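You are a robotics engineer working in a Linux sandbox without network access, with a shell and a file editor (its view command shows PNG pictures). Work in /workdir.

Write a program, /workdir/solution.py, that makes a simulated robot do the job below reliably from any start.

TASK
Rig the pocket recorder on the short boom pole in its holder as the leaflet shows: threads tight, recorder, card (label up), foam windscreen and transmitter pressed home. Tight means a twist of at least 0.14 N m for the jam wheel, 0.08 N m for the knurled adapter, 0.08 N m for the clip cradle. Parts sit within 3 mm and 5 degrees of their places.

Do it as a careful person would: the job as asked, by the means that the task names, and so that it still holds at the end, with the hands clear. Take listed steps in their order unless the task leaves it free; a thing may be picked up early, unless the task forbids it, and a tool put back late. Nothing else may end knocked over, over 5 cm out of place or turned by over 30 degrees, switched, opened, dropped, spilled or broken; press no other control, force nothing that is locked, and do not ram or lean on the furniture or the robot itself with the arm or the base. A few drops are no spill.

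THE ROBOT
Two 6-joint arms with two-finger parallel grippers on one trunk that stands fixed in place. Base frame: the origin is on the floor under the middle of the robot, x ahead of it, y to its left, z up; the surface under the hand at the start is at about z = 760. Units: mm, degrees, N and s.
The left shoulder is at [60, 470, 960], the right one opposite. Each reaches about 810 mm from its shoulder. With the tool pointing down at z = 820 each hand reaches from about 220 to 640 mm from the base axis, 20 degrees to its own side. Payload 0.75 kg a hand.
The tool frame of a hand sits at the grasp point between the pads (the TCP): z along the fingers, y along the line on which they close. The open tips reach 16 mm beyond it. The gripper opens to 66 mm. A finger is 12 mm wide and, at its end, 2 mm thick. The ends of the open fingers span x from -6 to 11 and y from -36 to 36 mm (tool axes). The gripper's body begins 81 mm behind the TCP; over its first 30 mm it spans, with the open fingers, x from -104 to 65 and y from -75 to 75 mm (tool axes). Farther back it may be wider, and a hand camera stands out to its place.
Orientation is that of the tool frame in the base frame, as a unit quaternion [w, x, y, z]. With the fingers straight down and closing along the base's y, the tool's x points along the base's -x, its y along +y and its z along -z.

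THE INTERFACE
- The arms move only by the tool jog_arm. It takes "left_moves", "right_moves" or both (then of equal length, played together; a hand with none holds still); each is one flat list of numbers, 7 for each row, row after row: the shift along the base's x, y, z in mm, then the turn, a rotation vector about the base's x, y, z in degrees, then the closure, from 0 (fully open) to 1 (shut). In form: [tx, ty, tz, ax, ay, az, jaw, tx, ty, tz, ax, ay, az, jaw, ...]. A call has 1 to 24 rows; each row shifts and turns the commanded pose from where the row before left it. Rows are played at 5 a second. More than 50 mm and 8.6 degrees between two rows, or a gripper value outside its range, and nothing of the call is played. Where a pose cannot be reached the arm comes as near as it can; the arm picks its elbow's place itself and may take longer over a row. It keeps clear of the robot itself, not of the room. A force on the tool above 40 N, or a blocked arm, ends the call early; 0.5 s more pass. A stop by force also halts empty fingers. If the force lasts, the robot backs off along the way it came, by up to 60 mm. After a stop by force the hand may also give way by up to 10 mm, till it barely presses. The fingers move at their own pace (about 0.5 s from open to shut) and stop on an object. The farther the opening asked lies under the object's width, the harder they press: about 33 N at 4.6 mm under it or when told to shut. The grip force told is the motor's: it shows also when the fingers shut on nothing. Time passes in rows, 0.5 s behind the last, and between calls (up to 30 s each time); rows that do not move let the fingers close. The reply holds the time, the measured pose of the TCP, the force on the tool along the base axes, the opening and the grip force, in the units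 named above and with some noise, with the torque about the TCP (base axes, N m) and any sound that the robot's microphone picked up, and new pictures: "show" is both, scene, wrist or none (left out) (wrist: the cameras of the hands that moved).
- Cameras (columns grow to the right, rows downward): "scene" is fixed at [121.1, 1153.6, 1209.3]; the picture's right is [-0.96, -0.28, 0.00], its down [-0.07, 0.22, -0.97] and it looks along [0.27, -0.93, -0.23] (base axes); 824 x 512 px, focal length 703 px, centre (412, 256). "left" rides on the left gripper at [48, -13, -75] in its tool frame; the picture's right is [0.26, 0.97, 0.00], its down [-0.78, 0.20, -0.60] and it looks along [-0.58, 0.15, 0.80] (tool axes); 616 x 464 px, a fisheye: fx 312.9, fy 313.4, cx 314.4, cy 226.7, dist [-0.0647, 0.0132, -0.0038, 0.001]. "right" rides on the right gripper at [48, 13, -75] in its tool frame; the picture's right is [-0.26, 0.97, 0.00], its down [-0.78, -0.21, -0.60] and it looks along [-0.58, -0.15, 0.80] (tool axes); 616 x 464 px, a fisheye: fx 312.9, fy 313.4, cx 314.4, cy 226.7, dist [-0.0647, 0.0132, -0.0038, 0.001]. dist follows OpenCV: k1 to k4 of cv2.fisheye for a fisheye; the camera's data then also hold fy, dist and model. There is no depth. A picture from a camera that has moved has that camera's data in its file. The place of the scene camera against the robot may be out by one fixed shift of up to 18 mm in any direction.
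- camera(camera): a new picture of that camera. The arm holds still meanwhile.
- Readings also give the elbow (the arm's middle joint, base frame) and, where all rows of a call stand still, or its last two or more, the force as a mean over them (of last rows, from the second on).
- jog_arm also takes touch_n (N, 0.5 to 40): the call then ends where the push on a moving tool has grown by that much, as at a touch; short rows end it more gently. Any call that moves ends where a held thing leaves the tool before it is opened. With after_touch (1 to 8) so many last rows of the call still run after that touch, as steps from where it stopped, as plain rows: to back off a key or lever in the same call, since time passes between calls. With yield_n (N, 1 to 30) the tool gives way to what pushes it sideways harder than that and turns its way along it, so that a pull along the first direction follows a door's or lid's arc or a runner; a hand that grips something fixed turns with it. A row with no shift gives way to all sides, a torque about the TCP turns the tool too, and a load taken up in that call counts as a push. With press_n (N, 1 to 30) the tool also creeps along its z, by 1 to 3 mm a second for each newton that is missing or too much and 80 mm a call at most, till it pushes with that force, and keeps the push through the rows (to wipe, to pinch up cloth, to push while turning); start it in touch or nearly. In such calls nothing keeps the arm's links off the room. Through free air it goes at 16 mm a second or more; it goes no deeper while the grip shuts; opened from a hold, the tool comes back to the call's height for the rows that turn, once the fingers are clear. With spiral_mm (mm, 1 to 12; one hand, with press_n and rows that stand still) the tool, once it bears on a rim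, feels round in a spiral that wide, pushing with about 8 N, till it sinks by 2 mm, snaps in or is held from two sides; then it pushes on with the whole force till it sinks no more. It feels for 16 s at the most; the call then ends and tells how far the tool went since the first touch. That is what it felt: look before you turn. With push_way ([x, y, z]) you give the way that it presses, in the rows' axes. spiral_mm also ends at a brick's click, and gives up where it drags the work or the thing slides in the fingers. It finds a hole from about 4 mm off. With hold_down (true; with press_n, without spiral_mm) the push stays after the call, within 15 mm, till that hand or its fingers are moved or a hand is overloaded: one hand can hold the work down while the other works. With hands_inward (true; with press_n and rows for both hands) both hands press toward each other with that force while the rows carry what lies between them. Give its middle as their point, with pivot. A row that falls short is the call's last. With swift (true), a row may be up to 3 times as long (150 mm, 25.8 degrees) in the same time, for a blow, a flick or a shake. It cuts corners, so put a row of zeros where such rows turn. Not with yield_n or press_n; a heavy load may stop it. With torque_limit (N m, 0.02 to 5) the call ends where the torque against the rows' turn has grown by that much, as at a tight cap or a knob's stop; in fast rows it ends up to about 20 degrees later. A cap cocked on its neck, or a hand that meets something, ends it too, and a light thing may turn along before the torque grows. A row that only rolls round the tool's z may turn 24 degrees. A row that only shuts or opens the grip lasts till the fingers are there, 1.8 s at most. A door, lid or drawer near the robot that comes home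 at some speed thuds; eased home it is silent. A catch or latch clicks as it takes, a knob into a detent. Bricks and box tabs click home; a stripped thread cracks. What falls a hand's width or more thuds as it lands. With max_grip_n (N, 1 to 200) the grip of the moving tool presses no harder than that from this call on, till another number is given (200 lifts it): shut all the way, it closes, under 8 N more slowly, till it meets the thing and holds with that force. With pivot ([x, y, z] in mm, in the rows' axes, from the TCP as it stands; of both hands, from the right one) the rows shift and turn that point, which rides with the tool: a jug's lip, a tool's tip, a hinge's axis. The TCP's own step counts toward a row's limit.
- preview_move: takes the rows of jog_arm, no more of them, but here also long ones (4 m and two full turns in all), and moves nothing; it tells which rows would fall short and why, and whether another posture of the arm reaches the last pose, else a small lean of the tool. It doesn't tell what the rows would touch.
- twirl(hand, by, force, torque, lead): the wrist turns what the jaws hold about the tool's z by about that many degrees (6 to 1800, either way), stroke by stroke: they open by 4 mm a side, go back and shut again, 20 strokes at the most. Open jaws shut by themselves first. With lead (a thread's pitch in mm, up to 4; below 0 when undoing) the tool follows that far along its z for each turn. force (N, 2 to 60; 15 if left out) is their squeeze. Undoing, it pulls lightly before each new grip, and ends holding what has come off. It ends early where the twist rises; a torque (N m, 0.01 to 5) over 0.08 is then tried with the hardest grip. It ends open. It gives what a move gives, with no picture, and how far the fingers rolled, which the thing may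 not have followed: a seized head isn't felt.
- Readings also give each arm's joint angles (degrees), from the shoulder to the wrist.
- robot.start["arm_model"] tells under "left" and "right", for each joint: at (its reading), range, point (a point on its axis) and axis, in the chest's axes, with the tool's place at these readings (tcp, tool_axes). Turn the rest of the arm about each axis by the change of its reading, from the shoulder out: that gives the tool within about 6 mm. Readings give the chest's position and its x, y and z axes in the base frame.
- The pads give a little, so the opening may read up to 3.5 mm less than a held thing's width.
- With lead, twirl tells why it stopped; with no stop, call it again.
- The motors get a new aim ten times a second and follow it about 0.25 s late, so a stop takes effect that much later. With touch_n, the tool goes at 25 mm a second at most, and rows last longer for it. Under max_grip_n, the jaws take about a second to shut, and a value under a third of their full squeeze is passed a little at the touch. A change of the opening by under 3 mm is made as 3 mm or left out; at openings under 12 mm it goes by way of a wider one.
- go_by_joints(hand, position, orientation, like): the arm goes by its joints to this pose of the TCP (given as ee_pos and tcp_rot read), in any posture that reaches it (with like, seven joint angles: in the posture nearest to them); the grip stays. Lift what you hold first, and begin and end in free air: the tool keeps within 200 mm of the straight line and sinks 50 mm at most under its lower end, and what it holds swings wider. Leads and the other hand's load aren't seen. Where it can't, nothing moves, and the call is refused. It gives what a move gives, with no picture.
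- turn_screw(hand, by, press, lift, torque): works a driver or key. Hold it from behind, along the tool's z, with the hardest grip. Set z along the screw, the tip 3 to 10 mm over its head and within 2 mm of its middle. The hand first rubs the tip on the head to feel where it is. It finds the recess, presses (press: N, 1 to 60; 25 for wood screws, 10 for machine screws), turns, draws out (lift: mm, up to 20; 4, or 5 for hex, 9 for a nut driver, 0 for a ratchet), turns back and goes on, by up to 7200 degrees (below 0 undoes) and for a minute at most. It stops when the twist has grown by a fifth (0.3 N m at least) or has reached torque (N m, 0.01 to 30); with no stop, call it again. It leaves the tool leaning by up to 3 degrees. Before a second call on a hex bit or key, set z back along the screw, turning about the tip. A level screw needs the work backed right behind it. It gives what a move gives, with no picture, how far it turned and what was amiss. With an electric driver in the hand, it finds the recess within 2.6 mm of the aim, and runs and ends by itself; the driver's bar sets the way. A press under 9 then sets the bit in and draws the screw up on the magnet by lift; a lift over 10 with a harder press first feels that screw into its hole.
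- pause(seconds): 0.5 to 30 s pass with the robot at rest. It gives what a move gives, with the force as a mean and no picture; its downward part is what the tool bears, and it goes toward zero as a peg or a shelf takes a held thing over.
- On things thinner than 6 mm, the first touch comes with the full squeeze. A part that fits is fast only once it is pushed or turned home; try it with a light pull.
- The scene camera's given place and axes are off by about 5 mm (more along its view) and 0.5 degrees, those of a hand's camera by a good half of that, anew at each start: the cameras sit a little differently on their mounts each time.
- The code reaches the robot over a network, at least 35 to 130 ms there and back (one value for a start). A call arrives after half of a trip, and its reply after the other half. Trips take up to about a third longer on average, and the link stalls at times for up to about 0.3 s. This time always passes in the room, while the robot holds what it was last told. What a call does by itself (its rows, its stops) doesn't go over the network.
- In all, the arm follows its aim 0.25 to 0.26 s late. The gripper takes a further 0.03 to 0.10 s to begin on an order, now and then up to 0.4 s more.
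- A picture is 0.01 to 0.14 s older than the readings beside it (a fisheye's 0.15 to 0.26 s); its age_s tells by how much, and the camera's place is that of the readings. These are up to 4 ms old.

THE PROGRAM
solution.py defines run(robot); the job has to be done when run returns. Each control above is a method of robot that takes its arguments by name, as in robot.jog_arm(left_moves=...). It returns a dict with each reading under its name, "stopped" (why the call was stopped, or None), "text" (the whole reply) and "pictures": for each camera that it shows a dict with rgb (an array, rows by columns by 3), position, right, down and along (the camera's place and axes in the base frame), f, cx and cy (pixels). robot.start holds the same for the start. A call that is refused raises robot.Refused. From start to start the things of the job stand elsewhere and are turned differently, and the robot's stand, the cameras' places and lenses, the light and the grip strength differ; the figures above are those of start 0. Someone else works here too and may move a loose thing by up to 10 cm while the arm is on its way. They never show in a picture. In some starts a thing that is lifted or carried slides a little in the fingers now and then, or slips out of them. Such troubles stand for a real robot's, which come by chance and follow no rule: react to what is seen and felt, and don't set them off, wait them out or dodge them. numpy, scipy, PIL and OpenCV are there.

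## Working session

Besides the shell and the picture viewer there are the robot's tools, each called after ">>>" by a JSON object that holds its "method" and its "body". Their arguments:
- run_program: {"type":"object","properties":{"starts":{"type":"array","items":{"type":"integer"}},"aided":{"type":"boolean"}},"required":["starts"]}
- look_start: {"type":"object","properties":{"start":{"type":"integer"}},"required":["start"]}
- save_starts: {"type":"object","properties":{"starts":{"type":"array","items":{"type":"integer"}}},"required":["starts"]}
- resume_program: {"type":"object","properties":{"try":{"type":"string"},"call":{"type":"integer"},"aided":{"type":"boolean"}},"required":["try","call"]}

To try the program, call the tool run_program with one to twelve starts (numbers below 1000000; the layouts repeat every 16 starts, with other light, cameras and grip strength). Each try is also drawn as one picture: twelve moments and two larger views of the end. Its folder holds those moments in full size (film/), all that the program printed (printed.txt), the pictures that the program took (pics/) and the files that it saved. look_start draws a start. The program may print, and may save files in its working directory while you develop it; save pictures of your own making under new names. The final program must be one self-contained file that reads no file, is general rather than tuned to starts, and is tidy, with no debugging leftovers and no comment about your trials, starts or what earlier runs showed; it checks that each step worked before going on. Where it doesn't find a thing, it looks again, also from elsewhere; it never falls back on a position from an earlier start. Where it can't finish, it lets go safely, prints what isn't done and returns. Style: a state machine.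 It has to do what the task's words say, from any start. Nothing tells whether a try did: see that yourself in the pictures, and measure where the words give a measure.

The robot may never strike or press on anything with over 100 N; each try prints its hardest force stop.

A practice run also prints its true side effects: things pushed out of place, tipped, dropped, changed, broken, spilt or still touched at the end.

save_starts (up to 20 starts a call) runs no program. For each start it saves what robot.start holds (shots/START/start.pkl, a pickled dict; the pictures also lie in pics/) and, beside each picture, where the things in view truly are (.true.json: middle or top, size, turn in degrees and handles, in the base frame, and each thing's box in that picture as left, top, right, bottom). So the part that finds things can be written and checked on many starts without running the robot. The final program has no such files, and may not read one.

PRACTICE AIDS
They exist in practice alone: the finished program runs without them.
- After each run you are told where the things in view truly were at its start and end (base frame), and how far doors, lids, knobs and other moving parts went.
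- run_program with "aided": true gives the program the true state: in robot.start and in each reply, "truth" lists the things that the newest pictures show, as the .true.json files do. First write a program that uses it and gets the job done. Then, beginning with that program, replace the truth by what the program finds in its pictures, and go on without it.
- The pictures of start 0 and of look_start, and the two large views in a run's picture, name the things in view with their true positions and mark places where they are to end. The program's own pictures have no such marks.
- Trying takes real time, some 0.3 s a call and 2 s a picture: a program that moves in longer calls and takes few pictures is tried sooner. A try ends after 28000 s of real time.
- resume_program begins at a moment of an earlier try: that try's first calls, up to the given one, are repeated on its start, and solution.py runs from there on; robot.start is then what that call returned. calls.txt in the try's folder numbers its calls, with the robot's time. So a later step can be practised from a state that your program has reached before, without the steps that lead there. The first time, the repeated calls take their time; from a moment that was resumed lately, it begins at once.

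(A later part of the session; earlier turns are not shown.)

```bash
cd /workdir/src; cat 60_bench.py 70_handling.py
```

```text
# ----------------------------------------------------------------------------------------------------------------------
# Moving about over the board, and looking at it
# ----------------------------------------------------------------------------------------------------------------------
SIGHT = unit([-0.25, 0.0, 0.97])


def tool_turns(azimuth, lean, spin):
    """Tool orientations that point down, leaned toward an azimuth; without spin the camera is on the near side."""
    return about(2, azimuth) @ about(1, 180.0 - np.asarray(lean, float)) @ about(2, spin)


def spaced(waypoints, kinematics, step):
    """Postures along straight joint moves, no more than `step` mm apart at the tool."""
    path = []
    for first, second in zip(waypoints, waypoints[1:]):
        probe = kinematics.forward(first + np.linspace(0, 1, 9)[:, None] * (second - first))
        moves = small_steps(probe[:-1], probe[1:])
        length = 8 * max(norm(moves[:, :3]).max(), 5.6 * norm(moves[:, 3:]).max(), 0.45 * np.abs(second - first).max())
        count = int(length / step) + 1
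        path += list(first + np.arange(1, count + 1)[:, None] / count * (second - first))


class Bench:
    """The board with what is known to lie on it, and the two hands. One hand works while the other is parked."""

    def __init__(self, robot):
        self.board = find_board(robot.start)
        self.hands = {side: Hand(robot, side, self.board) for side in ("right", "left")}
        self.parts, self.upset, self.searches = {}, set(), dict.fromkeys(WIDTHS, 0)
        self.fixtures = boxes_at(np.eye(4), [((-150, 150), (-450, 450), (0, 40)), ((20, 150), (-80, 420), (0, 105))])
        self.random = np.random.default_rng(0)
        self.out, self.fur_side = {"right", "left"}, BOARD_HALF[0] - 3.0

    def boxes(self, *without):
        boxes = surroundings(self.board) + fur_box(self.fur_side) + self.fixtures
        for name, frame in self.parts.items():
            if name not in without:
                boxes = boxes + boxes_at(frame, BOUNDS[name])
        return boxes

    def balls(self, hand, jaw=None):
        balls = hand_balls(max(hand.gap, jaw or 0.0))
        return np.vstack([balls, load_balls(hand.load, hand.seat)]) if hand.load else balls

    def route(self, hand, goal, jaw=None):
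        """Waypoints to a posture: straight if there is room, else the shortest detour overhead that is found."""
        calibration, balls, boxes = hand.calibration, self.balls(hand, jaw), FLOORS + self.boxes()
        ends = calibration.modelled(np.array([hand.q, goal]), calibration.terms)
        tight = room_for(ends, balls, boxes)

        def spare(waypoints):
            frames = calibration.modelled(spaced(waypoints, hand.kinematics, 12.0), calibration.terms)
            away = norm(frames[:, None, :3, 3] - ends[:, :3, 3])
            return (room_for(frames, balls, boxes) - np.minimum(28.0, (0.8 * tight - 1.0 + 0.2 * away).min(axis=1))).min()

        def lifted(index, height):
            shift = height * np.r_[self.random.normal((-0.3, 0.0), 0.35), 1.0]
            q = calibration.joints(shifted(ends[index], shift))
            return np.clip(q, *(hand.kinematics.limits + (5.0, -5.0)).T)

        options = [[hand.q, goal]]
        for height in np.repeat((25.0, 50.0, 80.0, 120.0, 170.0, 140.0, 200.0, 240.0), 4):
            first, second = lifted(0, height), lifted(1, height)
            options += [[hand.q, first, goal], [hand.q, second, goal], [hand.q, first, second, goal]]
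        best = (-1e3, None)
        for waypoints in options:
            if len(waypoints) > 2 and (np.ptp(np.array(waypoints)[:, 3::2], axis=0)
                                       > np.abs(goal - hand.q)[3::2] + 90.0).any():
                continue
            if len(waypoints) == 2 or hand.kinematics.slack(np.array(waypoints[1:-1])).min() > -5.0:
                best = max(best, (spare(waypoints), waypoints), key=lambda option: option[0])
                if best[0] >= 0.0:
                    break
        if best[0] < -8.0:
            raise Trouble("no free way")
        return best[1]

    def travel(self, hand, goal, jaw=None):
        """Go to a posture through free air, with the other hand out of the way."""
        for side in self.out - {hand.side}:
            self.park(self.hands[side])
        self.out = {hand.side}
        self.go(hand, goal, jaw)

    def go(self, hand, goal, jaw=None):
        path = spaced(self.route(hand, goal, jaw), hand.kinematics, 40.0)
        before = np.vstack([hand.q, path])[-2]
        if not hand.follow(np.vstack([path[:-1], before + np.array([[0.6], [0.9], [1.0]]) * (goal - before)]), jaw):
            raise Trouble("the %s arm was stopped: %s" % (hand.side, hand.stopped))

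    def park(self, hand):
        outward = 1.0 if hand.side == "left" else -1.0
        self.go(hand, hand.kinematics.backward(pose((330.0, 560.0 * outward, 1030.0), tool_turns(0.0, 0.0, 0.0))))

    def viewpoint(self, hand, target, distance, elevation=60.0, unlike=(), toward=None, without=()):
        """A posture that shows a point between the fingers, seen from about that elevation or along `toward`."""
        count = 1500
        turns = tool_turns(self.random.uniform(-180, 180, count), 85.0 * np.sqrt(self.random.uniform(0, 1, count)),
                           self.random.uniform(-180, 180, count))
        sights = turns @ SIGHT
        eyes = target - distance * sights
        frames = pose(eyes - turns @ hand.calibration.mount[:3, 3], turns)
        q = hand.calibration.joints(frames)
        if toward is None:
            cost = np.abs(np.degrees(np.arcsin(-sights[:, 2])) - elevation)
        else:
            cost = np.degrees(np.arccos(np.clip(sights @ unit(toward), -1.0, 1.0)))
        cost = cost + 0.08 * np.abs(q - hand.q).max(axis=1) + 0.04 * np.abs(q[:, 3::2]).max(axis=1)
        for eye in unlike:
            cost += 1.3 * np.maximum(0.0, 40.0 - np.degrees(np.arccos(np.clip(sights @ unit(target - eye), -1.0, 1.0))))
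        good = np.flatnonzero((hand.kinematics.slack(q) > 4.0) & (q[:, 4] > 20.0))
        good = good[room_for(frames[good], self.balls(hand), FLOORS + self.boxes()) > 22.0]
        if not len(good):
            return None, 1e3
        lines = target - sights[good, None] * np.linspace(15.0, distance, 20)[:, None]
        cost[good] += 60.0 * (clearance(lines, 0.0, self.boxes(*without)) < 2.0)
        best = good[np.argmin(cost[good])]
        return q[best], cost[best]

    def view(self, target, distance, hand=None, cells=0, **wishes):
        """A picture of a point, by the given hand or else by the one that is better placed."""
        for _ in range(3):
            choices = []
            for other in [hand] if hand else self.hands.values():
                q, cost = self.viewpoint(other, np.asarray(target, float), distance, **wishes)
                choices.append((cost + 15.0 * (other.side not in self.out), other, q))
            _, chosen, q = min(choices, key=lambda choice: choice[0])
            if q is None:
                distance *= 1.2
                continue
            try:
                self.travel(chosen, q)
                return chosen.look(cells)
            except Lost:
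                raise
            except Trouble as trouble:
                print("on the way to a view: %s" % trouble)
        raise Trouble("no place to look from")

    def anchor(self, hand):
        """Tie an arm to the board with a picture of the board's corner on its side."""
        end = 1.0 if hand.side == "left" else -1.0
        for x, y, distance in ((-60, 340, 270), (-90, 360, 240), (0, 330, 300), (-100, 300, 270), (40, 360, 250)):
            picture = self.view((x, y * end, 0.0), distance, hand, cells=4, elevation=80.0)
            if picture.located:
                hand.find_fingers(picture)
                return picture
        raise Trouble("the board's grid was not recognised")

    def survey(self):
        """Pictures of the whole board from both hands."""
        pictures = []
        for side, end in (("left", 1.0), ("right", -1.0)):
            hand = self.hands[side]
            if not hand.calibration.sightings:
                pictures.append(self.anchor(hand))
            middle = np.clip(-self.board[1], -100.0, 100.0)
            for x, share in ((30, 0.0), (-50, 0.25), (0, 0.5), (-50, 0.75), (10, 1.0)):
                y = 370.0 * end + share * (middle - 370.0 * end)
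                pictures.append(self.view((x, y, 0.0), 260.0, hand, elevation=68.0,
                                          unlike=[picture.frame[:3, 3] for picture in pictures[-1:]]))
                if pictures[-1].located and len(hand.calibration.seats) < 4:
                    hand.find_fingers(pictures[-1])
        return [picture for picture in pictures if picture.located]

    def covers(self, *without):
        return [(SHAPES[name], frame) for name, frame in self.parts.items() if name not in without]

    def take_stock(self):
        """Find the holder, the parts and the wooden blocks."""
        pictures = self.survey()
        self.board = np.mean([hand.calibration.terms[:3] for hand in self.hands.values()], axis=0)
        holder = find_holder(pictures)
        note('holder', holder.frame[:3, 3], round(holder.quality, 2), len(pictures))
        if holder.quality < 0.2:
            raise Trouble("the pole's holder was not found")
        self.parts = {"holder": holder.frame, "stud": flat(*holder.frame[:2, 3], 0.0, 0.0)}
        for name in ("wheel", "transmitter", "cradle", "recorder", "foam", "adapter", "card"):
            fit = search(name, pictures, self.covers(), Evidence(pictures, main_colour(name), self.covers()), EVERYWHERE)
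            note('stock', name, fit and (fit.frame[:3, 3], round(fit.merit, 2)))
            if fit and fit.merit > 0.3:
                self.parts[name] = fit.frame
        self.fixtures = find_blocks(pictures, self.covers())

    def views(self, target, distance, count=2, earlier=(), **wishes):
        """Pictures of a point from different sides."""
        pictures = list(earlier)
        for _ in range(count):
            pictures.append(self.view(target, distance, unlike=[picture.frame[:3, 3] for picture in pictures], **wishes))
        return pictures

    def refit(self, name, pictures, shift=3.0, yaw=6.0):
        """Correct the place of a part from new pictures. False if it is not there."""
        guess = self.parts[name]
        fit = Fit(pictures, SHAPES[name], guess, lying_spread(guess, shift, yaw), (14, 10, 7, 5, 3, 2, 2), self.covers(name))
        note('refit', name, step_to(guess, fit.frame), round(fit.quality, 2), round(fit.seen, 2), off_truth(self, name, fit.frame))
        if fit.quality < 0.35 or fit.seen < 0.25:
            return False
        self.parts[name] = squared_up(name, fit.frame)
        return True

    def spot_part(self, name, pictures, region, least):
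        """Search pictures for a part, and take note of its place if it is there. One that fell may lie on the holder."""
        fallen, covers = name in self.upset, self.covers(name)
        pole = [(SHAPES["holder"][1:], self.parts["holder"])] * (name in ("cradle", "recorder", "foam"))
        on_holder = (blackness if name == "cradle" else main_colour(name), pole + self.covers(name, "holder"))
        best = None
        for likeness, masks in [(main_colour(name), covers)] + [on_holder] * fallen:
            if best is None or best.merit < BELIEVED[name] + 0.15:
                fit = search(name, pictures, covers, Evidence(pictures, likeness, masks), region, fallen)
                note('find', name, region.sum(), fit and (fit.frame[:3, 3], fit.frame[2, :3], round(float(fit.merit), 2), off_truth(self, name, fit.frame)))
                if fit and fit.merit > (best.merit if best else least):
                    best = fit
        if best:
            self.parts[name] = squared_up(name, best.frame)
        return best is not None

    def spot_on_rig(self, name):
        """A part that fell over the rig may have come to rest on top of it."""
        rig = [other for other, frame in self.parts.items() if other == "stud" or frame[2, 3] > STUD_SHOULDER - 10.0]
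        top = max(apply(self.parts[other], solid_points(other))[:, 2].max() for other in rig)
        spot = np.r_[self.parts["stud"][:2, 3], top - 4.0]
        pictures = self.views(spot + 10.0 * EZ, 200.0, 3, elevation=45.0, without=rig)
        alike = [cover for cover in self.covers() if cover[0][0].tint == SHAPES[name][0].tint]
        fit = search(name, pictures, self.covers(), Evidence(pictures, main_colour(name), alike), norm(MAP - spot[:2]) < 80.0,
                     True, spot[2])
        note('on rig', name, fit and (fit.frame[:3, 3], fit.frame[2, :3], round(float(fit.merit), 2), off_truth(self, name, fit.frame)))
        if fit and fit.merit > BELIEVED[name] and apply(fit.frame, middle_of(name))[2] > STUD_SHOULDER:
            self.parts[name] = squared_up(name, right_way_round(name, pictures, fit.frame, self.covers()))
        return name in self.parts

    def find(self, name):
        """Look for a loose part: where it was last, round that place, on the rig, and all over the board."""
        unsearched, least = EVERYWHERE.copy(), max(0.28, BELIEVED[name] - 0.06 * self.searches[name])
        near_rig = name not in self.parts or norm(self.parts[name][:2, 3] - self.parts["stud"][:2, 3]) < 120.0
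        for attempt in range(5):
            if name in self.parts:
                spot = apply(self.parts[name], middle_of(name))
                pictures = self.views(spot, 210.0 if name == "recorder" else 175.0, 2 + (name in self.upset), without=(name,))
                if spot[2] > STUD_SHOULDER and self.refit(name, pictures):
                    return
                away = norm(MAP - spot[:2])
                if self.spot_part(name, pictures, away < 35.0, least):
                    self.parts[name] = right_way_round(name, pictures, self.parts[name], self.covers(name))
                    points = apply(self.parts[name], solid_points(name))
                    if clearance(points, 0.0, fur_box(self.fur_side)) < 25.0:
                        self.fur_side = points[:, 0].max() + 25.0
                    return self.find_front(name)
                if attempt > 0 and name in self.upset:
                    unsearched &= away > 20.0
                self.upset.update([name] * (attempt > 0))
                pictures = self.views(spot * (1, 1, 0), 290.0, 3, pictures, elevation=70.0, without=(name,))
                if self.spot_part(name, pictures, unsearched & (away < 200.0), 0.8 * least):
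                    continue
                del self.parts[name]
            if near_rig and name in self.upset and self.spot_on_rig(name):
                continue
            near_rig = False
            self.upset.add(name)
            self.spot_part(name, self.survey(), unsearched, 0.7 * least)
        self.searches[name] += 1
        raise Trouble("the %s was not found" % name)
< truncated lines 264-419 >
...s + [flipped(name, shelf, EZ) for shelf in shelves]))
            costs += [0.0, 0.5, 0.5] * 2
        return np.array(places), np.array(costs)

    def plan(self, name, ways, without=()):
        """How to get a part along one of several ways (frames x steps): (hand, grip, width, way, None) if one grip
        will do, else (hand, grip, width, None, place) for the first of the places where it has to be set down.
        None if no grip reaches the part."""
        (tools, cost), width, here = grips(name), WIDTHS[name], self.parts[name][None]
        boxes, at_goal, best = self.boxes(name, *without), {}, (-np.inf, None)
        for hand in self.hands.values():
            ease = self.ease(hand, ways[None] @ tools[:, None, None], width + 8.0, boxes) - cost[:, None]
            total, at_goal[hand] = ease + self.ease_of_taking(hand, name, here, tools, width).T, ease.max(axis=1)
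            grip, way = np.unravel_index(total.argmax(), total.shape)
            if total[grip, way] > best[0]:
                best = (total[grip, way], (hand, tools[grip], width, ways[way], None))
        if best[0] > 3.5 or (name == "card" and best[1]):
            return best[1]
        places, costs = self.free_places(name, here[0])
        families = [(tools, width)] + turning_grips(name) * (name in self.upset)
        tables = [(hand, *family, self.ease_of_taking(hand, name, np.concatenate([here, places]), *family))
                  for family in families for hand in self.hands.values()]
        worth = np.max([(ease[1:] + at_goal[hand]).max(axis=1) for hand, _, _, ease in tables[:2]], axis=0)
        for _ in range(4):
            for hand, tools, width, ease in tables:
                leaving = (worth - costs - 1.8)[:, None] + 0.25 * (ease[1:] - 3.0)
                total = leaving.max(axis=0) + 0.25 * (ease - 3.0)
                worth, grip = np.maximum(worth, total[1:].max(axis=1)), total[0].argmax()
                if total[0, grip] > best[0]:
                    best = (total[0, grip], (hand, tools[grip], width, None, places[leaving[:, grip].argmax()]))
        return best[1]

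    def move_neighbour(self, name):
        """Set aside a loose part that lies close to this one. False if there is none that can be taken."""
        points = apply(self.parts[name], outer_points(name))
        gaps = {other: clearance(points, 0.0, boxes_at(frame, BOUNDS[other])) for other, frame in self.parts.items()
                if other in WIDTHS and other not in (name, "card") and frame[2, 3] < STUD_SHOULDER - 10.0}
        for other in sorted((other for other in gaps if gaps[other] < 25.0), key=gaps.get):
            self.find(other)
            (places, costs), (tools, _), best = self.free_places(other, self.parts[other]), grips(other), (-np.inf,)
            for hand in self.hands.values():
                ease = self.ease_of_taking(hand, other, np.concatenate([[self.parts[other]], places]), tools, WIDTHS[other])
                total = ease[0] + ease[1:] - costs[:, None]
                place, grip = np.unravel_index(total.argmax(), total.shape)
                best = max(best, (total.max(), hand, tools[grip], places[place]), key=lambda option: option[0])
            if np.isfinite(best[0]):
                note('aside', other, best[0], best[3][:3, 3])
                self.lift(best[1], other, best[2], WIDTHS[other])
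                self.set_down(best[1], best[3])
                return True
        return False

    def shove(self, name):
        """Push a part toward more room with the tips of the shut fingers."""
        points, ways = apply(self.parts[name], outer_points(name)), about(2, np.arange(0.0, 360.0, 15.0))[:, :, 0]
        moved = points + np.array([0.0, 15.0, 30.0, 45.0])[:, None, None] * ways[:, None, None]
        room = np.minimum(clearance(moved, 0.0, self.boxes(name) + boxes_at(self.parts["holder"], OVERHANG)),
                          (BOARD_HALF - np.abs(moved[..., :2])).min(axis=(2, 3)))
        worth = np.minimum(room[:, -1] - room[:, 0], 40.0) / 10.0 + np.minimum(room.min(axis=1) - room[:, 0] + 1.0, 0.0)
        starts = points.mean(axis=0) + (((points - points.mean(axis=0)) @ ways.T).min(axis=0) - 12.0)[:, None] * ways
        starts[:, 2] = points[:, 2].min() + np.clip(0.3 * np.ptp(points[:, 2]), 0.5, 8.0)
        turns = tool_turns(*corners(np.arange(0, 360, 30), np.arange(0, 71, 10), np.arange(0, 360, 90)).T)
        tools, best = pinches(starts[:, None], turns, 0.0), (-np.inf, None, None, None)
        ends = np.array([shifted(frames, 57.0 * way) for frames, way in zip(tools, ways)])
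        for hand in self.hands.values():
            score = (self.ease(hand, np.stack([tools @ pose((0.0, 0.0, -45.0)), tools], axis=2), 0.0, self.boxes())
                     + self.ease(hand, np.stack([tools, ends], axis=2), 0.0, self.boxes(name))) / 2.0
            score += worth[:, None] + self.random.normal(0.0, 0.3, (len(ways), 1))
            index = np.unravel_index(score.argmax(), score.shape)
            best = max(best, (score[index], hand, tools[index], ways[index[0]]), key=lambda option: option[0])
        _, hand, start, way = best
        if hand is None:
            raise Trouble("no grip reaches the " + name)
        tip = np.array([PAD, 0.0, TIP])
        note('shove', name, hand.side, way, start[:3, 2], best[0])
        self.travel(hand, hand.calibration.joints(start @ pose((0.0, 0.0, -45.0))), 0.0)
        hand.look()
        hand.slide(start @ pose((0.0, 0.0, -4.0)), 6.0)
        hand.settle(start, tip, EZ, across=2.0, along=0.7)
        for length in np.linspace(12.0, 57.0, 6):
            hand.slide(shifted(start, length * way), 3.0, free=False)
            note('   shoved', hand.miss(shifted(start, length * way), tip))
            if hand.stopped or hand.miss(shifted(start, length * way), tip)[:3] @ way > 7.0:
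                break
        self.parts[name] = shifted(self.parts[name], (length - 12.0) * way)
        self.upset.add(name)
        hand.slide(shifted(hand.tool, -5.0 * way), 4.0, free=False)
        self.withdraw(hand)
        hand.grip(OPEN)

    def inspect(self, hand, carried=False):
        """Look how the load sits in the fingers; a large change is believed only if it fits clearly better.
        A load that has been `carried` may have slid far."""
        def fit_from(seat, shift, angle, reaches):
            return Fit([picture], pieces, picture.tool @ seat,
                       loose_in_world(seat, (shift, 0.5, shift), (angle / 3.5, angle, angle / 3.5), pad), reaches, covers)

        def support(seat):
            edges = Edges(picture, pieces, picture.tool @ seat, 8)
            return edges.strength.sum() / (edges.count + 30.0) if edges.count else 0.0

        def slid(seat, since):
            change = seat @ inverse(since)
            return norm(apply(change, pad) - pad), norm(turn_of(change[:3, :3]))

        def merit(fit):
            return fit.quality - np.dot(slid(inverse(picture.tool) @ fit.frame, before), (0.002, 0.0015))

        def better(fit, seats, margin):
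            other = max((fit_from(seat, 3.0, 6.0, (14, 9, 6, 4, 3, 2, 2)) for seat in seats), key=merit)
            note('   tight/wide', round(fit.quality, 2), round(other.quality, 2), round(other.seen, 2), step_to(fit.frame, other.frame))
            return other if merit(other) > merit(fit) + margin and other.seen > 0.5 * fit.seen else fit

        picture, name, before, pad = hand.look(), hand.load, hand.seat, np.array([PAD, 0.0, 10.0])
        squash = max(0.0, 1.0 - (hand.gap + 1.4) / hand.width) * before[1, :3] ** 2
        pieces = held_pieces(name, squash, unit(apply(inverse(before), hand.calibration.mount[:3, 3]) - middle_of(name)))
        covers = self.covers("holder", "stud", "wheel", "adapter") if name in ("card", "transmitter") else ()
        fit = fit_from(before, 1.0, 2.2, (5, 3, 2, 2))
        fit = better(fit, [shifted(before, shift) for shift in 4.0 * np.array([0 * EX, EX, -EX, EZ, -EZ])], 0.07)
        if carried and fit.quality < 0.55:
            angles = np.arange(-24, 25, 12) if name == "foam" else np.arange(-60, 61, 12)
            seats = [shifted(swung(before, pad, angle * EY), (x, 0.0, z))
                     for x, z, angle in corners(np.arange(-12, 13, 4), np.arange(-8, 17, 4), angles)]
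            fit = better(fit, sorted(seats, key=support)[-12:], 0.09 + 0.04 * self.slides[name])
        note('inspect', name, step_to(before, inverse(picture.tool) @ fit.frame), round(fit.quality, 2), round(fit.seen, 2), hand.gap, off_truth(self, name, fit.frame))
        if fit.quality > 0.25:
            hand.seat = inverse(picture.tool) @ fit.frame
        if carried and np.any(np.array(slid(hand.seat, hand.meant_seat)) > SLIDES.get(name, (6.0, 12.0))):
            self.slides[name] += 1
            raise Slid("the %s has slid in the fingers" % name)
        return picture

    def take(self, hand, name, grip, width):
        """Close the fingers on a part where a last picture shows it."""
        self.travel(hand, hand.calibration.joints(self.parts[name] @ grip @ pose((0.0, 0.0, -50.0))), OPEN)
        if not self.refit(name, [hand.look()]):
            raise Trouble("the %s is no longer where it was" % name)
        goal, pad = self.parts[name] @ grip, np.array([PAD, 0.0, TIP - 5.0])
        near = goal @ pose((0.0, 0.0, -22.0))
        hand.slide(near, jaw=jaw_for(width))
        hand.settle(near, pad, goal[:3, 1], across=3.0, along=1.2)
        hand.slide(goal, 5.0)
        hand.settle(goal, pad, EZ, across=1.6, along=1.0)
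        note('take', name, hand.miss(goal, pad), hand.force)
        if norm(hand.miss(goal, pad)[:3]) > 5.0:
            raise Trouble("the fingers did not get round the " + name)
        by_edges = name == "card" and width > WIDTHS[name]
        for _ in range(2 * by_edges):
            hand.plunge(shifted(goal, -4.5 * EZ), pad, -EZ, force=0.5)
        hand.grip(0.0, 6.0 if by_edges else 15.0 if name == "foam" else 200.0)
        if not hand.holds(name, width):
            raise Trouble("the fingers missed the " + name)
        hand.load, hand.width, hand.taken_from = name, width, self.parts.pop(name)
        hand.seat = inverse(hand.tool) @ hand.taken_from
        hand.seat[1, 3] = inverse(grip)[1, 3]
        hand.meant_seat = hand.seat if by_edges else inverse(grip)

    def lift(self, hand, name, grip, width):
        self.take(hand, name, grip, width)
        hand.slide(shifted(hand.tool, 35.0 * EZ), 7.0)
        self.inspect(hand, carried=True)

    def release(self, hand):
        name = hand.load
        hand.relax()
        self.parts[name], hand.load = squared_up(name, hand.part), None
        hand.grip(min(OPEN, hand.width + 12.0))
        self.withdraw(hand)

    def withdraw(self, hand, back=45.0):
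        """Draw the open fingers back along themselves, or as near to that as the wrist allows."""
        tool = hand.tool
        paths = [hand.line(shifted(tool, length * unit(rise * EZ - tool[:3, 2])))
                 for length in (back, 0.6 * back) for rise in (0.0, 0.6, 2.0)]
        slacks = np.array([hand.kinematics.slack(path).min() for path in paths])
        hand.follow(paths[np.argmax(np.minimum(slacks, 0.0))])

    def set_down(self, hand, place):
        def over(height):
            return shifted(place, height * EZ) @ inverse(hand.seat)

        self.travel(hand, hand.calibration.joints(over(25.0)))
        self.inspect(hand)
        hand.slide(over(7.0), 5.0)
        hand.settle(over(5.0), np.array([PAD, 0.0, TIP]), across=0.8, tries=3)
        hand.slide(over(-0.8), 3.0, free=False)
        self.release(hand)

    def fetch(self, name, ways, without=()):
        """Get a part into a hand that can take it along one of the ways. Gives that hand and way."""
        for hand in self.hands.values():
            if hand.load == name and name in self.holds:
                ease = self.ease(hand, ways @ inverse(hand.seat), WIDTHS[name] + 8.0, self.boxes(name, *without))
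                return hand, ways[ease.argmax()]
            if hand.load:
                self.put_away(hand)
        self.holds.pop(name, None)
        for _ in range(8):
            self.find(name)
            plan = self.plan(name, ways, without)
            if plan is None:
                if not self.move_neighbour(name):
                    self.shove(name)
                continue
            hand, grip, width, way, place = plan
            note('plan', name, hand.side, 'grip', grip[:3, 2], grip[:3, 0], width, 'relay' if way is None else 'direct', None if place is None else (place[:3, 3], place[2, :3]))
            self.lift(hand, name, grip, width)
            if way is not None:
                self.holds[name] = hand, grip
                return hand, way
            self.set_down(hand, place)
        raise Trouble("found no good grip on the " + name)

    def put_away(self, hand):
        """Set the load down close by, as near to its resting attitude as the hand can bring it, or where it was."""
        def lowest(frames):
            return apply(frames, solid_points(name))[..., 2].min(axis=1)

        name, best = hand.load, (-np.inf, None)
        free, costs = self.free_places(name, hand.taken_from)
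        for angle in (0.0, 12.0, -12.0, 25.0, -25.0, 40.0, -40.0)[:1 if name == "card" else None]:
            places = free @ swung(np.eye(4), middle_of(name), angle * hand.seat[1, :3])
            places[:, 2, 3] += lowest(free) - lowest(places)
            ease = self.ease_of_taking(hand, name, places, inverse(hand.seat)[None], hand.width)[:, 0]
            score = ease - costs - 0.004 * norm(places[:, :3, 3] - hand.part[:3, 3]) - abs(angle) / 8.0
            best = max(best, (score.max(), places[score.argmax()]), key=lambda option: option[0])
        self.set_down(hand, shifted(hand.taken_from, 4.0 * EZ) if best[1] is None else best[1])

    def let_go(self, keep):
        """After trouble: set down what is held, unless it is to be kept, and bring the open hand into free air."""
        for side in list(self.out):
            hand = self.hands[side]
            try:
                if hand.load and hand.holds(hand.load, hand.width):
                    if keep:
                        continue
                    self.put_away(hand)
            except Trouble as trouble:
                print("while setting down: %s" % trouble)
            if hand.load:
                self.parts[hand.load], hand.load = resting(hand.load, UPS[hand.load][0], hand.part[:2, 3], 0.0), None
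            try:
                hand.relax()
                hand.grip(min(OPEN, hand.gap + 12.0))
                self.withdraw(hand)
                hand.grip(OPEN)
            except Trouble as trouble:
                print("while letting go: %s" % trouble)

    def clear_hands(self):
        for side in list(self.out):
            try:
                self.park(self.hands[side])
            except Trouble:
                self.withdraw(self.hands[side], 60.0)
```

```bash
cd /workdir/src; sed -n 260,290p 60_bench.py; sed -n 1,135p 70_handling.py
```

```text
            self.upset.add(name)
            self.spot_part(name, self.survey(), unsearched, 0.7 * least)
        self.searches[name] += 1
        raise Trouble("the %s was not found" % name)

    def find_front(self, name):
        """The outlines do not tell where the foam's mouth and the labels are: look for them on both sides.
        If only one side can be seen well, and is blank, the other is the front."""
        if name not in FRONTS or (name == "card" and self.parts[name][2, 2] < 0.9) or (
                name == "transmitter" and name not in self.upset):
            return
        spot, facing = FRONTS[name]
        sides, eyes, blank = [self.parts[name], flipped(name, self.parts[name], np.cross(facing, EX))], [[], []], [0.0, 0.0]
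        for side in (0, 1, 0, 1):
            frame = sides[side]
            middle, outward = apply(frame, spot), frame[:3, :3] @ facing
            if outward[2] < -0.7:
                continue
            picture = self.view(middle, 150.0, toward=-outward - 0.8 * EZ, without=(name,), unlike=eyes[side])
            eyes[side].append(picture.frame[:3, 3])
            fit = Fit([picture], SHAPES[name][:1], frame, lying_spread(frame, 1.5, 3.0), covers=self.covers(name))
            squarely = unit(picture.frame[:3, 3] - middle) @ outward
            note('squarely', round(squarely, 2))
            if squarely > 0.3 and shows_front(name, picture, fit.frame):
                self.parts[name] = frame
                return
            blank[side] = max(blank[side], squarely)
        if min(blank) > min(0.5, max(blank) - 0.15):
            raise Trouble("the front of the %s was not seen" % name)
        self.parts[name] = sides[np.argmin(blank)]
# ----------------------------------------------------------------------------------------------------------------------
# Taking parts, and setting them down where another grip is needed
# ----------------------------------------------------------------------------------------------------------------------
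PAD, TIP = 4.0, 15.5
CAMERA_PLACE = (48.0, 0.0, -75.0)
# How far a part may shift and turn in the fingers before it has to be taken anew.
SLIDES = {"card": (np.inf, np.inf), "foam": (10.0, 20.0)}
# Where a fallen part can be pinched, along which of its axes, and how wide it is there.
PINCH_POINTS = {"wheel": [((0, 0, 7.5), 0, 47.0)], "adapter": [],
                "cradle": [((0, -30, 27), 0, 58.4), ((0, 0, 9.7), 2, 19.5)],
                "recorder": [((0, 8, 15), 0, 52.0), ((0, 8, 15.1), 2, 30.2)],
                "card": [((0, 0, z), 0, 24.0) for z in (16, 9, 26)] + [((x, 0, 16), 2, 32.0) for x in (0, -6)],
                "foam": [((0, 0, 24), 0, 58.0), ((0, 0, 24), 1, 42.6)],
                "transmitter": [((0, 0, 31), 0, 20.0), ((0, 0, 31), 1, 16.2)]}
# A part gets from one side to another by way of standing on its end.
ON_END = {"cradle": [EY], "recorder": [EY], "foam": [EZ], "transmitter": [-EZ]}
# A card that lies flat is laid on the recorder with its end sticking out, to be taken by its faces.
SHELF = pose((3.0, 27.5, 31.5), np.column_stack([EY, EZ, EX]))


def pinches(point, turns, bite):
    """Tool frames with the pads at a point and the finger tips `bite` mm beyond it."""
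    pad = np.stack(np.broadcast_arrays(PAD, 0.0, TIP - np.asarray(bite, float)), axis=-1)
    return pose(point - (turns @ pad[..., None])[..., 0], turns)


def ring_grips(turns, low, high):
    """Grips round an upright cylinder between two heights, with the finger tips just over the lower one."""
    upright, sideways = np.abs(turns[..., 2, 2]), np.abs(turns[..., 2, 0])
    height = np.minimum(high - 2.0, low + 1.2 + 5.0 * upright + 5.0 * sideways)
    bite = np.maximum((height - low - 1.2 - 5.0 * sideways) / upright, 1.5)
    return pinches(np.multiply.outer(height, EZ), turns, bite)


def grips(name):
    """The ways to hold a part, as tool frames in the part's axes, and how much each is worse than the best."""
    def family(azimuths, leans):
        azimuth, lean, spin = corners(azimuths, leans, (0.0, 180.0)).T
        return tool_turns(azimuth, lean, spin), np.abs(lean)

    if name == "wheel":
        turns, lean = family(np.arange(0, 360, 15), np.arange(0, 50, 8))
        return ring_grips(turns, 0.0, WHEEL_HEIGHT), lean / 45.0
    if name == "adapter":
        turns, lean = map(np.concatenate, zip(family(np.arange(0, 360, 30), (0, 10, 20, 30, 40)),
                                              family((-90, 90), np.r_[44:60:3, 60:140:10])))
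        return pinches(9.0 * EZ, turns, 6.0), np.maximum(lean / 60.0, (lean - 45.0) / 8.0)
    if name == "cradle":
        turns, lean = family((90, -90), np.arange(0, 62, 4))
        return pinches((0.0, -22.0, 27.0), turns, 5.0), lean / 45.0
    if name == "recorder":
        turns, lean = family((90, -90), np.arange(0, 50, 4))
        return pinches((0.0, -3.0, 18.0), turns, 8.0), lean / 45.0
    if name == "card":
        turns, lean = family((0, 180), np.arange(0, 50, 4))
        return pinches((0.0, 0.0, 28.0), turns, 3.0), lean / 40.0
    turns, lean = family((-90, 90), np.arange(36, 140, 4))
    if name == "foam":
        return pinches((0.0, 0.0, 28.0), turns, 7.0), np.abs(lean - 75.0) / 60.0
    tools = pinches((0.0, 0.0, 36.0), turns, 3.0)
    plug_hidden = np.clip((10.0 - apply(tools, [CAMERA_PLACE])[:, 0, 2]) / 25.0, 0.0, None)
    return tools, np.abs(lean - 70.0) / 60.0 + plug_hidden


def turning_grips(name):
    """More ways to hold a part that has fallen, good only for laying it down anew: (tool frames, width) for each."""
    families = []
    for point, axis, width in PINCH_POINTS[name]:
        sense, angle, _ = corners((1, -1), np.arange(0, 360, 6), (0,)).T
        turns = np.roll(np.eye(3), axis - 1, axis=0) @ about(2, 90.0 - 90.0 * sense) @ about(1, angle)
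        if name == "card":
            turns = turns[np.abs(turns[:, 1, 2]) > 0.7]
        families.append((pinches(point, turns, -2.0 - 4.0 * np.abs(turns[:, 1, 0]) if name == "card" else 4.0), width))
    return families


def jaw_for(width):
    return min(OPEN, width + 16.0)


class Handler(Bench):
    def __init__(self, robot):
        super().__init__(robot)
        self.holds, self.slides = {}, dict.fromkeys(WIDTHS, 0)

    def ease(self, hand, tools, jaw, boxes):
        """How comfortably a hand passes through rows of tool frames (... x steps x 4 x 4): -inf if it cannot."""
        q = hand.calibration.joints(tools)
        slack = hand.kinematics.slack(q).min(axis=-1)
        good = (slack > 3.0) & (np.abs(np.diff(q, axis=-2)).max(axis=(-1, -2)) < 60.0)
        ease = np.full(slack.shape, -np.inf)
        if good.any():
            balls = hand_balls(jaw)
            balls[:, 3] += np.clip((TIP - balls[:, 2] - 10.0) / 12.0, 0.0, 6.0)
            room = room_for(tools[good], balls, boxes).min(axis=-1) - 1.5
            floor = room_for(tools[good], balls, FLOORS).min(axis=-1)
            elbow, wrist = q[good][..., 2].min(axis=-1) - hand.kinematics.crank, q[good][..., 4].min(axis=-1)
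            ease[good] = np.where((room > 0.0) & (floor > 0.0), np.minimum(slack[good] / 12.0, 1.5) + np.minimum(room / 6.0, 1.0)
                                  + np.minimum(wrist / 40.0, 0.7) - np.maximum(0.0, 45.0 - elbow) / 15.0, -np.inf)
        return ease

    def ease_of_taking(self, hand, name, frames, tools, width):
        """The same for taking a part from each of some places (or leaving it there) by each of some grips.
        The fingers come from above and close as level as the part lies; only the card's faces may be taken flat."""
        at = frames[:, None] @ tools
        askew = norm(frames[:, 2, :3] - nearest_up(name, frames))[:, None]
        usable = ((np.abs(at[..., 2, 1]) < 0.1 + askew) & (at[..., 2, 2] < -0.2)) | (width == WIDTHS["card"])
        at, ease = at[usable], np.full(usable.shape, -np.inf)
        steps = np.stack([at @ pose((0.0, 0.0, -50.0)), at, shifted(at, (0.0, 0.0, 35.0))], axis=1)
        boxes = self.boxes(name, "recorder" if name == "card" else name)
        ease[usable] = self.ease(hand, steps, jaw_for(width), boxes) - (1.0 + at[:, 2, 2])
        return ease

    def free_places(self, name, lying):
        """Frames in which a part that was `lying` so could be left, and how much each is worse than the best."""
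        ups, places, costs = UPS[name][:1 + (name == "adapter")] * (name != "card"), [], []
        if name in self.upset and name not in ("wheel", "adapter"):
            ups = np.unique(ups + ON_END.get(name, []) + [nearest_up(name, lying)], axis=0)
        for up in ups:
            frames = resting(name, up, self.random.uniform(-1.0, 1.0, (1200, 2)) * BOARD_HALF,
                             self.random.uniform(-180.0, 180.0, 1200))
            points = apply(frames, inner_points(name))
            room = np.minimum(clearance(points, 0.0, self.boxes(name)),
                              20.0 + (BOARD_HALF - np.abs(points[..., :2])).min(axis=(1, 2)))
            best = np.argsort(-np.minimum(room, 30.0), kind="stable")[:200]
            places += list(frames[best[room[best] > min(24.0, room.max() - 8.0)]])
            costs += [1.0 * (norm(up - np.array(UPS[name])).min() > 0.1)] * (len(places) - len(costs))
        if name == "card":
            shelves = [swung(SHELF, apply(SHELF, middle_of(name)), yaw * EZ) for yaw in (0.0, 8.0, -8.0)]
            places += list(self.parts["recorder"] @ np.array(shelves + [flipped(name, shelf, EZ) for shelf in shelves]))
            costs += [0.0, 0.5, 0.5] * 2
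        return np.array(places), np.array(costs)

    def plan(self, name, ways, without=()):
        """How to get a part along one of several ways (frames x steps): (hand, grip, width, way, None) if one grip
```

```bash
cd /workdir/src; cat 80_rigging.py 90_machine.py
```

```text
# ----------------------------------------------------------------------------------------------------------------------
# The threads
# ----------------------------------------------------------------------------------------------------------------------
class Thread:
    """Heights of a part's lower face: on the screw's end, where the thread begins, and when it is tight."""

    def __init__(self, rim, home, turns, pitch):
        self.rim, self.home, self.pitch = rim, home, pitch
        self.entry = home + turns * pitch


ADAPTER_HOME = STUD_SHOULDER + WHEEL_HEIGHT
THREADS = {"wheel": Thread(STUD_TOP, STUD_SHOULDER, 4, 1.59),
           "adapter": Thread(STUD_TOP, ADAPTER_HOME, 3, 1.59),
           "cradle": Thread(ADAPTER_HOME + ADAPTER_HEIGHT + 0.3, ADAPTER_HOME + ADAPTER_BODY, 4, 1.27)}
TWISTS = {"wheel": 0.25, "adapter": 0.12}
CRADLE_YAW, FIRST_TURN, STROKE_STEP = 180.0, 60.0, 7.5
CRANK_SPOT, CRANK_BITE, CRANK_FORCE = np.array([35.0, -37.0, CRADLE_FLOOR + 15.0]), 7.0, 9.5


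class Screwer(Handler):
    def __init__(self, robot):
        super().__init__(robot)
        self.to_turn, self.stop_yaw = {}, CRADLE_YAW

    def on_stud(self, height, yaw=0.0, offset=(0.0, 0.0)):
        return flat(*(self.parts["stud"][:2, 3] + offset), height, yaw)

    def fit_near(self, pictures, pieces, frame, spread, covers=()):
        """A fit from the expected place; if that is poor, the best of fits from other places and turns."""
        fit = Fit(pictures, pieces, frame, spread, (14, 10, 7, 5, 3, 2, 2), covers)
        if fit.quality < 0.45:
            guesses = [shifted(frame, shift) for shift in corners(np.arange(-24, 25, 8), np.arange(-24, 25, 8), (0,))]
            guesses += [swung(frame, self.parts["stud"][:3, 3], yaw * EZ) for yaw in range(10, 360, 10)]
            other = max((Fit(pictures, pieces, guess, spread, (14, 10, 7, 5, 3, 2, 2), covers) for guess in guesses),
                        key=lambda other: other.quality)
            if other.quality > fit.quality + 0.1:
                return other
        return fit

    def move_stud(self, place):
        shift = np.r_[place[:2], 0.0] - self.on_stud(0.0)[:3, 3]
        for name in ("holder", "stud", *self.to_turn):
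            self.parts[name] = shifted(self.parts[name], shift)

    def fit_stack(self, pictures, below, covers=()):
        """A fit of the stud with the parts that are tight on it."""
        pieces = SHAPES["stud"][1::2] if "adapter" in below else SHAPES["stud"]
        for name in below:
            pieces = pieces + moved(SHAPES[name], pose(THREADS[name].home * EZ))
        return self.fit_near(pictures, pieces, self.on_stud(0.0), loose((3.0, 3.0, 0.5), (0.1, 0.1, 0.5)), covers)

    def measure_stud(self, below):
        """Find the stud's axis from close by."""
        pictures = []
        for _ in range(3):
            pictures = self.views(self.on_stud(98.0)[:3, 3], 140.0, 2, pictures, elevation=35.0, without=("stud", *below))
            fit = self.fit_stack(pictures, below)
            note('stud', fit.frame[:3, 3], round(fit.quality, 2))
            if fit.quality > 0.3:
                return self.move_stud(fit.frame[:3, 3])
        raise Trouble("the stud was not seen")

    def start_thread(self, name):
        """Set a part on the screw's end and turn it till a light pull shows that it has caught."""
        thread = THREADS[name]
        self.to_turn.pop(name, None)
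        below = list(THREADS)[:list(THREADS).index(name)]
        self.measure_stud(below)
        steps = ((thread.rim + 25.0, 0.0), (thread.rim, 0.0), (thread.entry, FIRST_TURN / 2), (thread.entry, FIRST_TURN))
        yaws = [CRADLE_YAW] if name == "cradle" else np.arange(0.0, 360.0, 15.0)
        hand, way = self.fetch(name, np.array([[self.on_stud(z, yaw - turned) for z, turned in steps] for yaw in yaws]))

        def at(height, turned=0.0, offset=(0.0, 0.0)):
            return self.on_stud(height, yaw_of(way[0]) - turned, offset) @ inverse(hand.seat)

        first = max(thread.entry, thread.rim - 2.5)
        self.travel(hand, hand.calibration.joints(at(thread.rim + 18.0)))
        for attempt in range(6):
            offset = self.random.normal(0.0, 0.3 * attempt, 2)
            self.inspect(hand, carried=True)
            hand.slide(at(thread.rim + 6.0), 4.0)
            hand.settle(at(thread.rim + 3.5, 0.0, offset), hand.seat[:3, 3], across=0.5, along=1.5)
            sh(hand, 'over')
            for circles in ((), (2.4,), (2.4, 3.6)):
                hand.plunge(at(first - 1.5, 0.0, offset), hand.seat[:3, 3], -EZ, circles)
                self.inspect(hand)
                sh(hand, 'plunged')
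                if hand.part[2, 3] < (first + 1.0 if circles else thread.rim - 2.5):
                    break
            offset = hand.part[:2, 3] - self.parts["stud"][:2, 3]
            if hand.part[2, 3] < thread.rim + 0.3 and norm(offset) < 4.0:
                for _ in range(4 * (first > thread.entry)):
                    hand.push(at(thread.entry, 0.0, offset), hand.seat[:3, 3], -EZ, 1.0, lead=3.0)
                    sh(hand, 'sunk')
                    if hand.part[2, 3] < thread.entry + 1.0:
                        break
                low = max(thread.entry, hand.part[2, 3] - 2.0) - 1.5
                turning = [at(low, turned, offset) for turned in np.r_[0.0, np.linspace(0.0, FIRST_TURN, 11)]]
                hand.follow(hand.joints(np.array(turning)), free=False, strain=hand.strain(hand.seat[:3, 3], -2.5 * EZ))
                sh(hand, 'turned')
                low = hand.part[2, 3]
                hand.plunge(shifted(hand.tool, 7.0 * EZ), hand.seat[:3, 3], EZ)
                self.inspect(hand)
                sh(hand, 'pulled')
                if hand.part[2, 3] < min(low + 3.0, thread.entry + 3.5):
                    self.move_stud(self.on_stud(0.0, 0.0, 0.5 * offset)[:3, 3])
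                    self.to_turn[name] = 360.0 * (thread.entry - thread.home) / thread.pitch - FIRST_TURN
                    self.release(hand)
                    self.parts[name] = self.on_stud(thread.entry, yaw_of(self.parts[name]))
                    return
            hand.slide(shifted(hand.tool, (thread.rim + 10.0 - hand.part[2, 3]) * EZ), 4.0)
            hand.slide(at(thread.rim + 12.0))
        raise Trouble("the %s did not catch its thread" % name)

    def measure_height(self, name):
        """Look at a part on the stud from the side, and tell how far it stands over its seat."""
        frame, pictures = self.parts[name], []
        for _ in range(2):
            pictures = self.views(apply(frame, middle_of(name)), 150.0, 2, pictures, elevation=35.0,
                                  without=("stud", *THREADS))
            fit = self.fit_near(pictures, SHAPES[name], frame, loose(3.0, (0.3, 0.3, 8.0)))
            note('height', name, fit.frame[:3, 3], round(yaw_of(fit.frame), 1), round(fit.quality, 2))
            if fit.quality > 0.3:
                self.move_stud(fit.frame[:3, 3])
                self.parts[name] = flat(*fit.frame[:3, 3], yaw_of(fit.frame))
                return fit.frame[2, 3] - THREADS[name].home
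        raise Lost("the %s was not seen on the stud" % name)

    def sweep(self, name):
        """The hand and the tool frames of the best clockwise stroke round a part that is down on the stud."""
        azimuths = -STROKE_STEP * np.arange(48 + 20)
        boxes, best = self.boxes(name, "stud"), (-np.inf, None, None)
        centre = self.on_stud(THREADS[name].home)
        for hand in self.hands.values():
            for lean, spin, _ in corners(np.arange(0, 56, 5), (0, 180), (0,)):
                turns = tool_turns(azimuths, lean, spin)
                tools = centre @ (pinches(4.6 * EZ, turns, 6.5) if name == "wheel" else ring_grips(turns, 1.5, ADAPTER_BODY))
                ease = self.ease(hand, np.stack([tools[:-1], tools[1:]], axis=1), WIDTHS[name] + 13.0, boxes)
                q = hand.calibration.joints(tools)
                ease[np.abs(np.diff(q, axis=0)).max(axis=1) > 20.0] = -np.inf
                for count in (20, 16, 12, 8, 6):
                    worst = np.lib.stride_tricks.sliding_window_view(ease, count).min(axis=1)
                    for first in np.argsort(-worst)[:6]:
                        score = worst[first] + 0.1 * count - lean / 30.0
                        entry = np.array([tools[first] @ pose((0.0, 0.0, -40.0)), tools[first]])
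                        if score > best[0] and np.isfinite(self.ease(hand, entry[None], OPEN, boxes)[0]):
                            best = (score, hand, tools[first:first + count + 1])
        if best[1] is None:
            raise Trouble("no hand can turn the " + name)
        return best[1:]

    def stroke(self, hand, name, tools, friction):
        """Turn the gripped part along a stroke, in short steps where its seat may be near. True once it is tight."""
        index = firm = 0
        while index < len(tools) - 1:
            part = tools[index + 1:index + (7 if self.to_turn[name] > 150.0 and not firm else 2)]
            if not hand.follow(hand.joints(part), free=False) or not hand.holds(name, WIDTHS[name]):
                raise Trouble("the fingers lost the " + name)
            index, self.to_turn[name] = index + len(part), self.to_turn[name] - STROKE_STEP * len(part)
            if hand.twist - friction > TWISTS[name]:
                hand.wait(3)
            firm = firm + 1 if hand.twist - friction > TWISTS[name] else 0
            TW.append(hand.twist - friction)
            if firm == (1 if name == "wheel" else 3):
                return True
        return False

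    def run_down(self, name):
        """Turn wheel or adapter stroke by stroke, till it stands a twist well over the one asked."""
        thread, pad, wide = THREADS[name], np.array([PAD, 0.0, 10.0]), WIDTHS[name] + 13.0
        self.measure_height(name)
        hand, stroke = self.sweep(name)

        def tools():
            rise = thread.pitch * max(0.0, self.to_turn[name]) / 360.0
            return shifted(stroke, rise * (1.0 if name == "wheel" else 0.5) * EZ)

        note('sweep', name, hand.side, len(stroke) - 1, 'lean', round(180 - tilt_of(stroke[0])))
        self.travel(hand, hand.calibration.joints(tools()[0] @ pose((0.0, 0.0, -40.0))), wide)
        hand.look()
        hand.slide(tools()[0], 6.0)
        friction = []
        for part in np.array_split(tools()[1:], 6):
            hand.follow(hand.joints(part))
            friction.append(hand.twist)
        note('friction', np.array2string(np.array(friction), precision=2))
        tight = False
        while not tight:
            if self.to_turn[name] < -720.0:
                self.to_turn[name] = 0.0
                raise Trouble("the %s did not come tight" % name)
            hand.follow(hand.joints(tools()[-2::-1]))
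            hand.settle(tools()[0], pad, across=1.0, along=1.2)
            hand.grip(0.0, 13.0 if name == "wheel" else 200.0)
            tight = self.stroke(hand, name, tools(), np.median(friction))
            note('stroke', CALLS[0], round(self.to_turn[name]), (100 * np.array(TW)).round().astype(int), hand.gap, TW.clear())
            hand.relax()
            hand.grip(wide)
        self.parts[name] = self.on_stud(thread.home)
        self.withdraw(hand)
        if self.measure_height(name) > 1.3:
            raise Trouble("the %s is not down on its seat" % name)

    def crank_grip(self, riders):
        """The hand and its orientation with which the shut finger tips best go round the stud."""
        azimuth, lean, spin = corners(np.arange(-90, 91, 15), np.arange(0, 51, 5), (0, 180)).T
        turns = tool_turns(azimuth, lean, spin)
        spots = [apply(self.on_stud(THREADS["cradle"].entry, yaw), CRANK_SPOT) for yaw in range(0, 360, 30)]
        tools = pinches(np.array(spots + [spots[-1] + 30.0 * EZ]), turns[:, None], CRANK_BITE)
        boxes = self.boxes("stud", *THREADS, *riders)
        scores = {side: self.ease(hand, tools, 0.0, boxes) - lean / 20.0 - spin / 900.0 for side, hand in self.hands.items()}
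        side = max(scores, key=lambda side: scores[side].max())
        if not np.isfinite(scores[side].max()):
            raise Trouble("no hand can turn the cradle")
        return self.hands[side], turns[scores[side].argmax()]

    def cradle_to_turn(self):
        """The count of what the cradle has still to turn, corrected by how it was last seen."""
        self.to_turn["cradle"] += wrap(yaw_of(self.parts["cradle"]) - self.stop_yaw - self.to_turn["cradle"])
        return self.to_turn["cradle"]

    def crank(self, riders):
        """Drive the cradle round with the shut finger tips against the outside of a wing, till it stands a firm push."""
        def place(left):
            return self.on_stud(thread.home + thread.pitch * max(0.0, left) / 360.0, self.stop_yaw + left)

        def at(left, shift=np.zeros(3)):
            return pinches(apply(place(left), CRANK_SPOT + shift), rotation, CRANK_BITE)

        thread, tip = THREADS["cradle"], np.array([PAD, 0.0, TIP - CRANK_BITE])
        hand, rotation = self.crank_grip(riders)
        left, outward = self.cradle_to_turn() + 40.0, unit(CRANK_SPOT * (1, 1, 0))
        note('crank', hand.side, 'lean', round(180 - tilt_of(pose(rotation=rotation))), 'left', left)
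        self.travel(hand, hand.calibration.joints(at(left, 30.0 * EZ)), 0.0)
        hand.look()
        hand.settle(at(left, 18.0 * EZ), tip, across=1.5)
        hand.slide(at(left), 5.0)
        force, crept, trim = 2.0, 0.0, np.zeros(3)
        while force <= CRANK_FORCE:
            if left < -500.0:
                raise Lost("the cradle did not come tight")
            ahead = left - np.array([0.5, 1.0]) * (2.0 if force > 2.0 else 12.0 if left > 20.0 else 7.0)
            push = -force * about(2, self.stop_yaw + ahead + 15.0)[:, :, 0]
            hand.follow(hand.joints(np.array([at(angle, trim) for angle in ahead])), free=False, rest=int(force > 2.0),
                        strain=hand.strain(tip, push))
            spot = apply(inverse(place(left)) @ hand.tool, tip)
            gone = math.degrees(np.angle(complex(*CRANK_SPOT[:2]) / complex(*spot[:2])))
            missed = (norm(CRANK_SPOT[:2]) - norm(spot[:2])) * outward + (CRANK_SPOT[2] - spot[2]) * EZ
            trim = np.clip(0.8 * trim + 0.4 * missed, -3.0, 3.0)
            if force > 2.0 or gone < 3.0 or norm(missed) > 3.5: note('crank', CALLS[0], round(left), round(gone, 1), force, round(missed @ outward, 1), round(missed[2], 1), hand.force)
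            left, crept = left - gone, crept + gone
            self.to_turn["cradle"] = min(left, self.to_turn["cradle"])
            if gone > (3.0 if force == 2.0 else 6.0) or crept > 15.0:
                force, crept = 2.0, 0.0
            elif force == 2.0 or gone < 1.5:
                force += 2.5
        hand.relax()
        hand.slide(at(left + 20.0), 4.0)
        hand.slide(shifted(hand.tool, 30.0 * EZ))
        change = place(self.to_turn["cradle"]) @ inverse(self.parts["cradle"])
        for name in riders:
            self.parts[name] = change @ self.parts[name]

    def tighten_cradle(self):
        """The cradle is tight when it stands the push after all its turns, down on the adapter."""
        self.measure_height("cradle")
        self.crank(("cradle",))
        height, left = self.measure_height("cradle"), self.cradle_to_turn()
        if height > 3.0 or (left > 20.0 and (height > 0.8 or abs(wrap(left)) > 20.0)):
            raise Trouble("the cradle is not at its stop")
        self.stop_yaw, self.to_turn["cradle"] = yaw_of(self.parts["cradle"]), 0.0
        self.parts["cradle"][2, 3] = THREADS["cradle"].home
# ----------------------------------------------------------------------------------------------------------------------
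# The state machine
# ----------------------------------------------------------------------------------------------------------------------
# State: (action, its arguments, the next state, the state to go back to if the part is not where it was put).
STATES = {
    "find the parts": (Rigger.take_stock, (), "start the wheel", None),
    "start the wheel": (Rigger.start_thread, ("wheel",), "tighten the wheel", None),
    "tighten the wheel": (Rigger.run_down, ("wheel",), "start the adapter", "start the wheel"),
    "start the adapter": (Rigger.start_thread, ("adapter",), "tighten the adapter", None),
    "tighten the adapter": (Rigger.run_down, ("adapter",), "start the cradle", "start the adapter"),
    "start the cradle": (Rigger.start_thread, ("cradle",), "tighten the cradle", None),
    "tighten the cradle": (Rigger.tighten_cradle, (), "set in the recorder", "start the cradle"),
    "set in the recorder": (Rigger.insert, ("recorder",), "press the recorder home", None),
    "press the recorder home": (Rigger.press_home, ("recorder",), "set in the card", "set in the recorder"),
    "set in the card": (Rigger.insert, ("card",), "press the card home", None),
    "press the card home": (Rigger.press_home, ("card",), "keep the rig tight", "set in the card"),
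    "keep the rig tight": (Rigger.keep_tight, (False,), "set on the foam", "set in the recorder"),
    "set on the foam": (Rigger.insert, ("foam",), "press the foam home", None),
    "press the foam home": (Rigger.press_home, ("foam",), "set in the transmitter", "set on the foam"),
    "set in the transmitter": (Rigger.insert, ("transmitter",), "press the transmitter home", None),
    "press the transmitter home": (Rigger.press_home, ("transmitter",), "leave the rig tight", "set in the transmitter"),
    "leave the rig tight": (Rigger.keep_tight, (True,), None, "set in the recorder"),
}
TRIES = 6


def work(rigger, state):
    """Go through the states; a state that fails is tried again. Gives the state that could not be done, if any."""
    failures = dict.fromkeys(STATES, 0)
    while state:
        action, arguments, following, earlier = STATES[state]
        enter_state(rigger, state)
        try:
            action(rigger, *arguments)
            state = following
        except (Trouble, ArithmeticError, LookupError, ValueError, cv2.error) as trouble:
            print("%s: %s" % (state, trouble))
            note('TROUBLE', CALLS[0], state, trouble, '' if isinstance(trouble, Trouble) else 'Error ' + traceback.format_exc())
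            failures[state] += 1
            rigger.upset.update(arguments)
            rigger.let_go(keep=failures[state] % 2 == 1 and failures[state] < TRIES and not isinstance(trouble, Slid))
            if failures[state] == TRIES:
                return state
            if isinstance(trouble, Lost) and earlier:
                state = earlier
    return None


def run(robot):
    rigger = Rigger(robot)
    stuck = work(rigger, "find the parts")
    rigger.clear_hands()
    print("Not done: " + ", ".join(list(STATES)[list(STATES).index(stuck):]) if stuck else "The recorder is rigged.")
```

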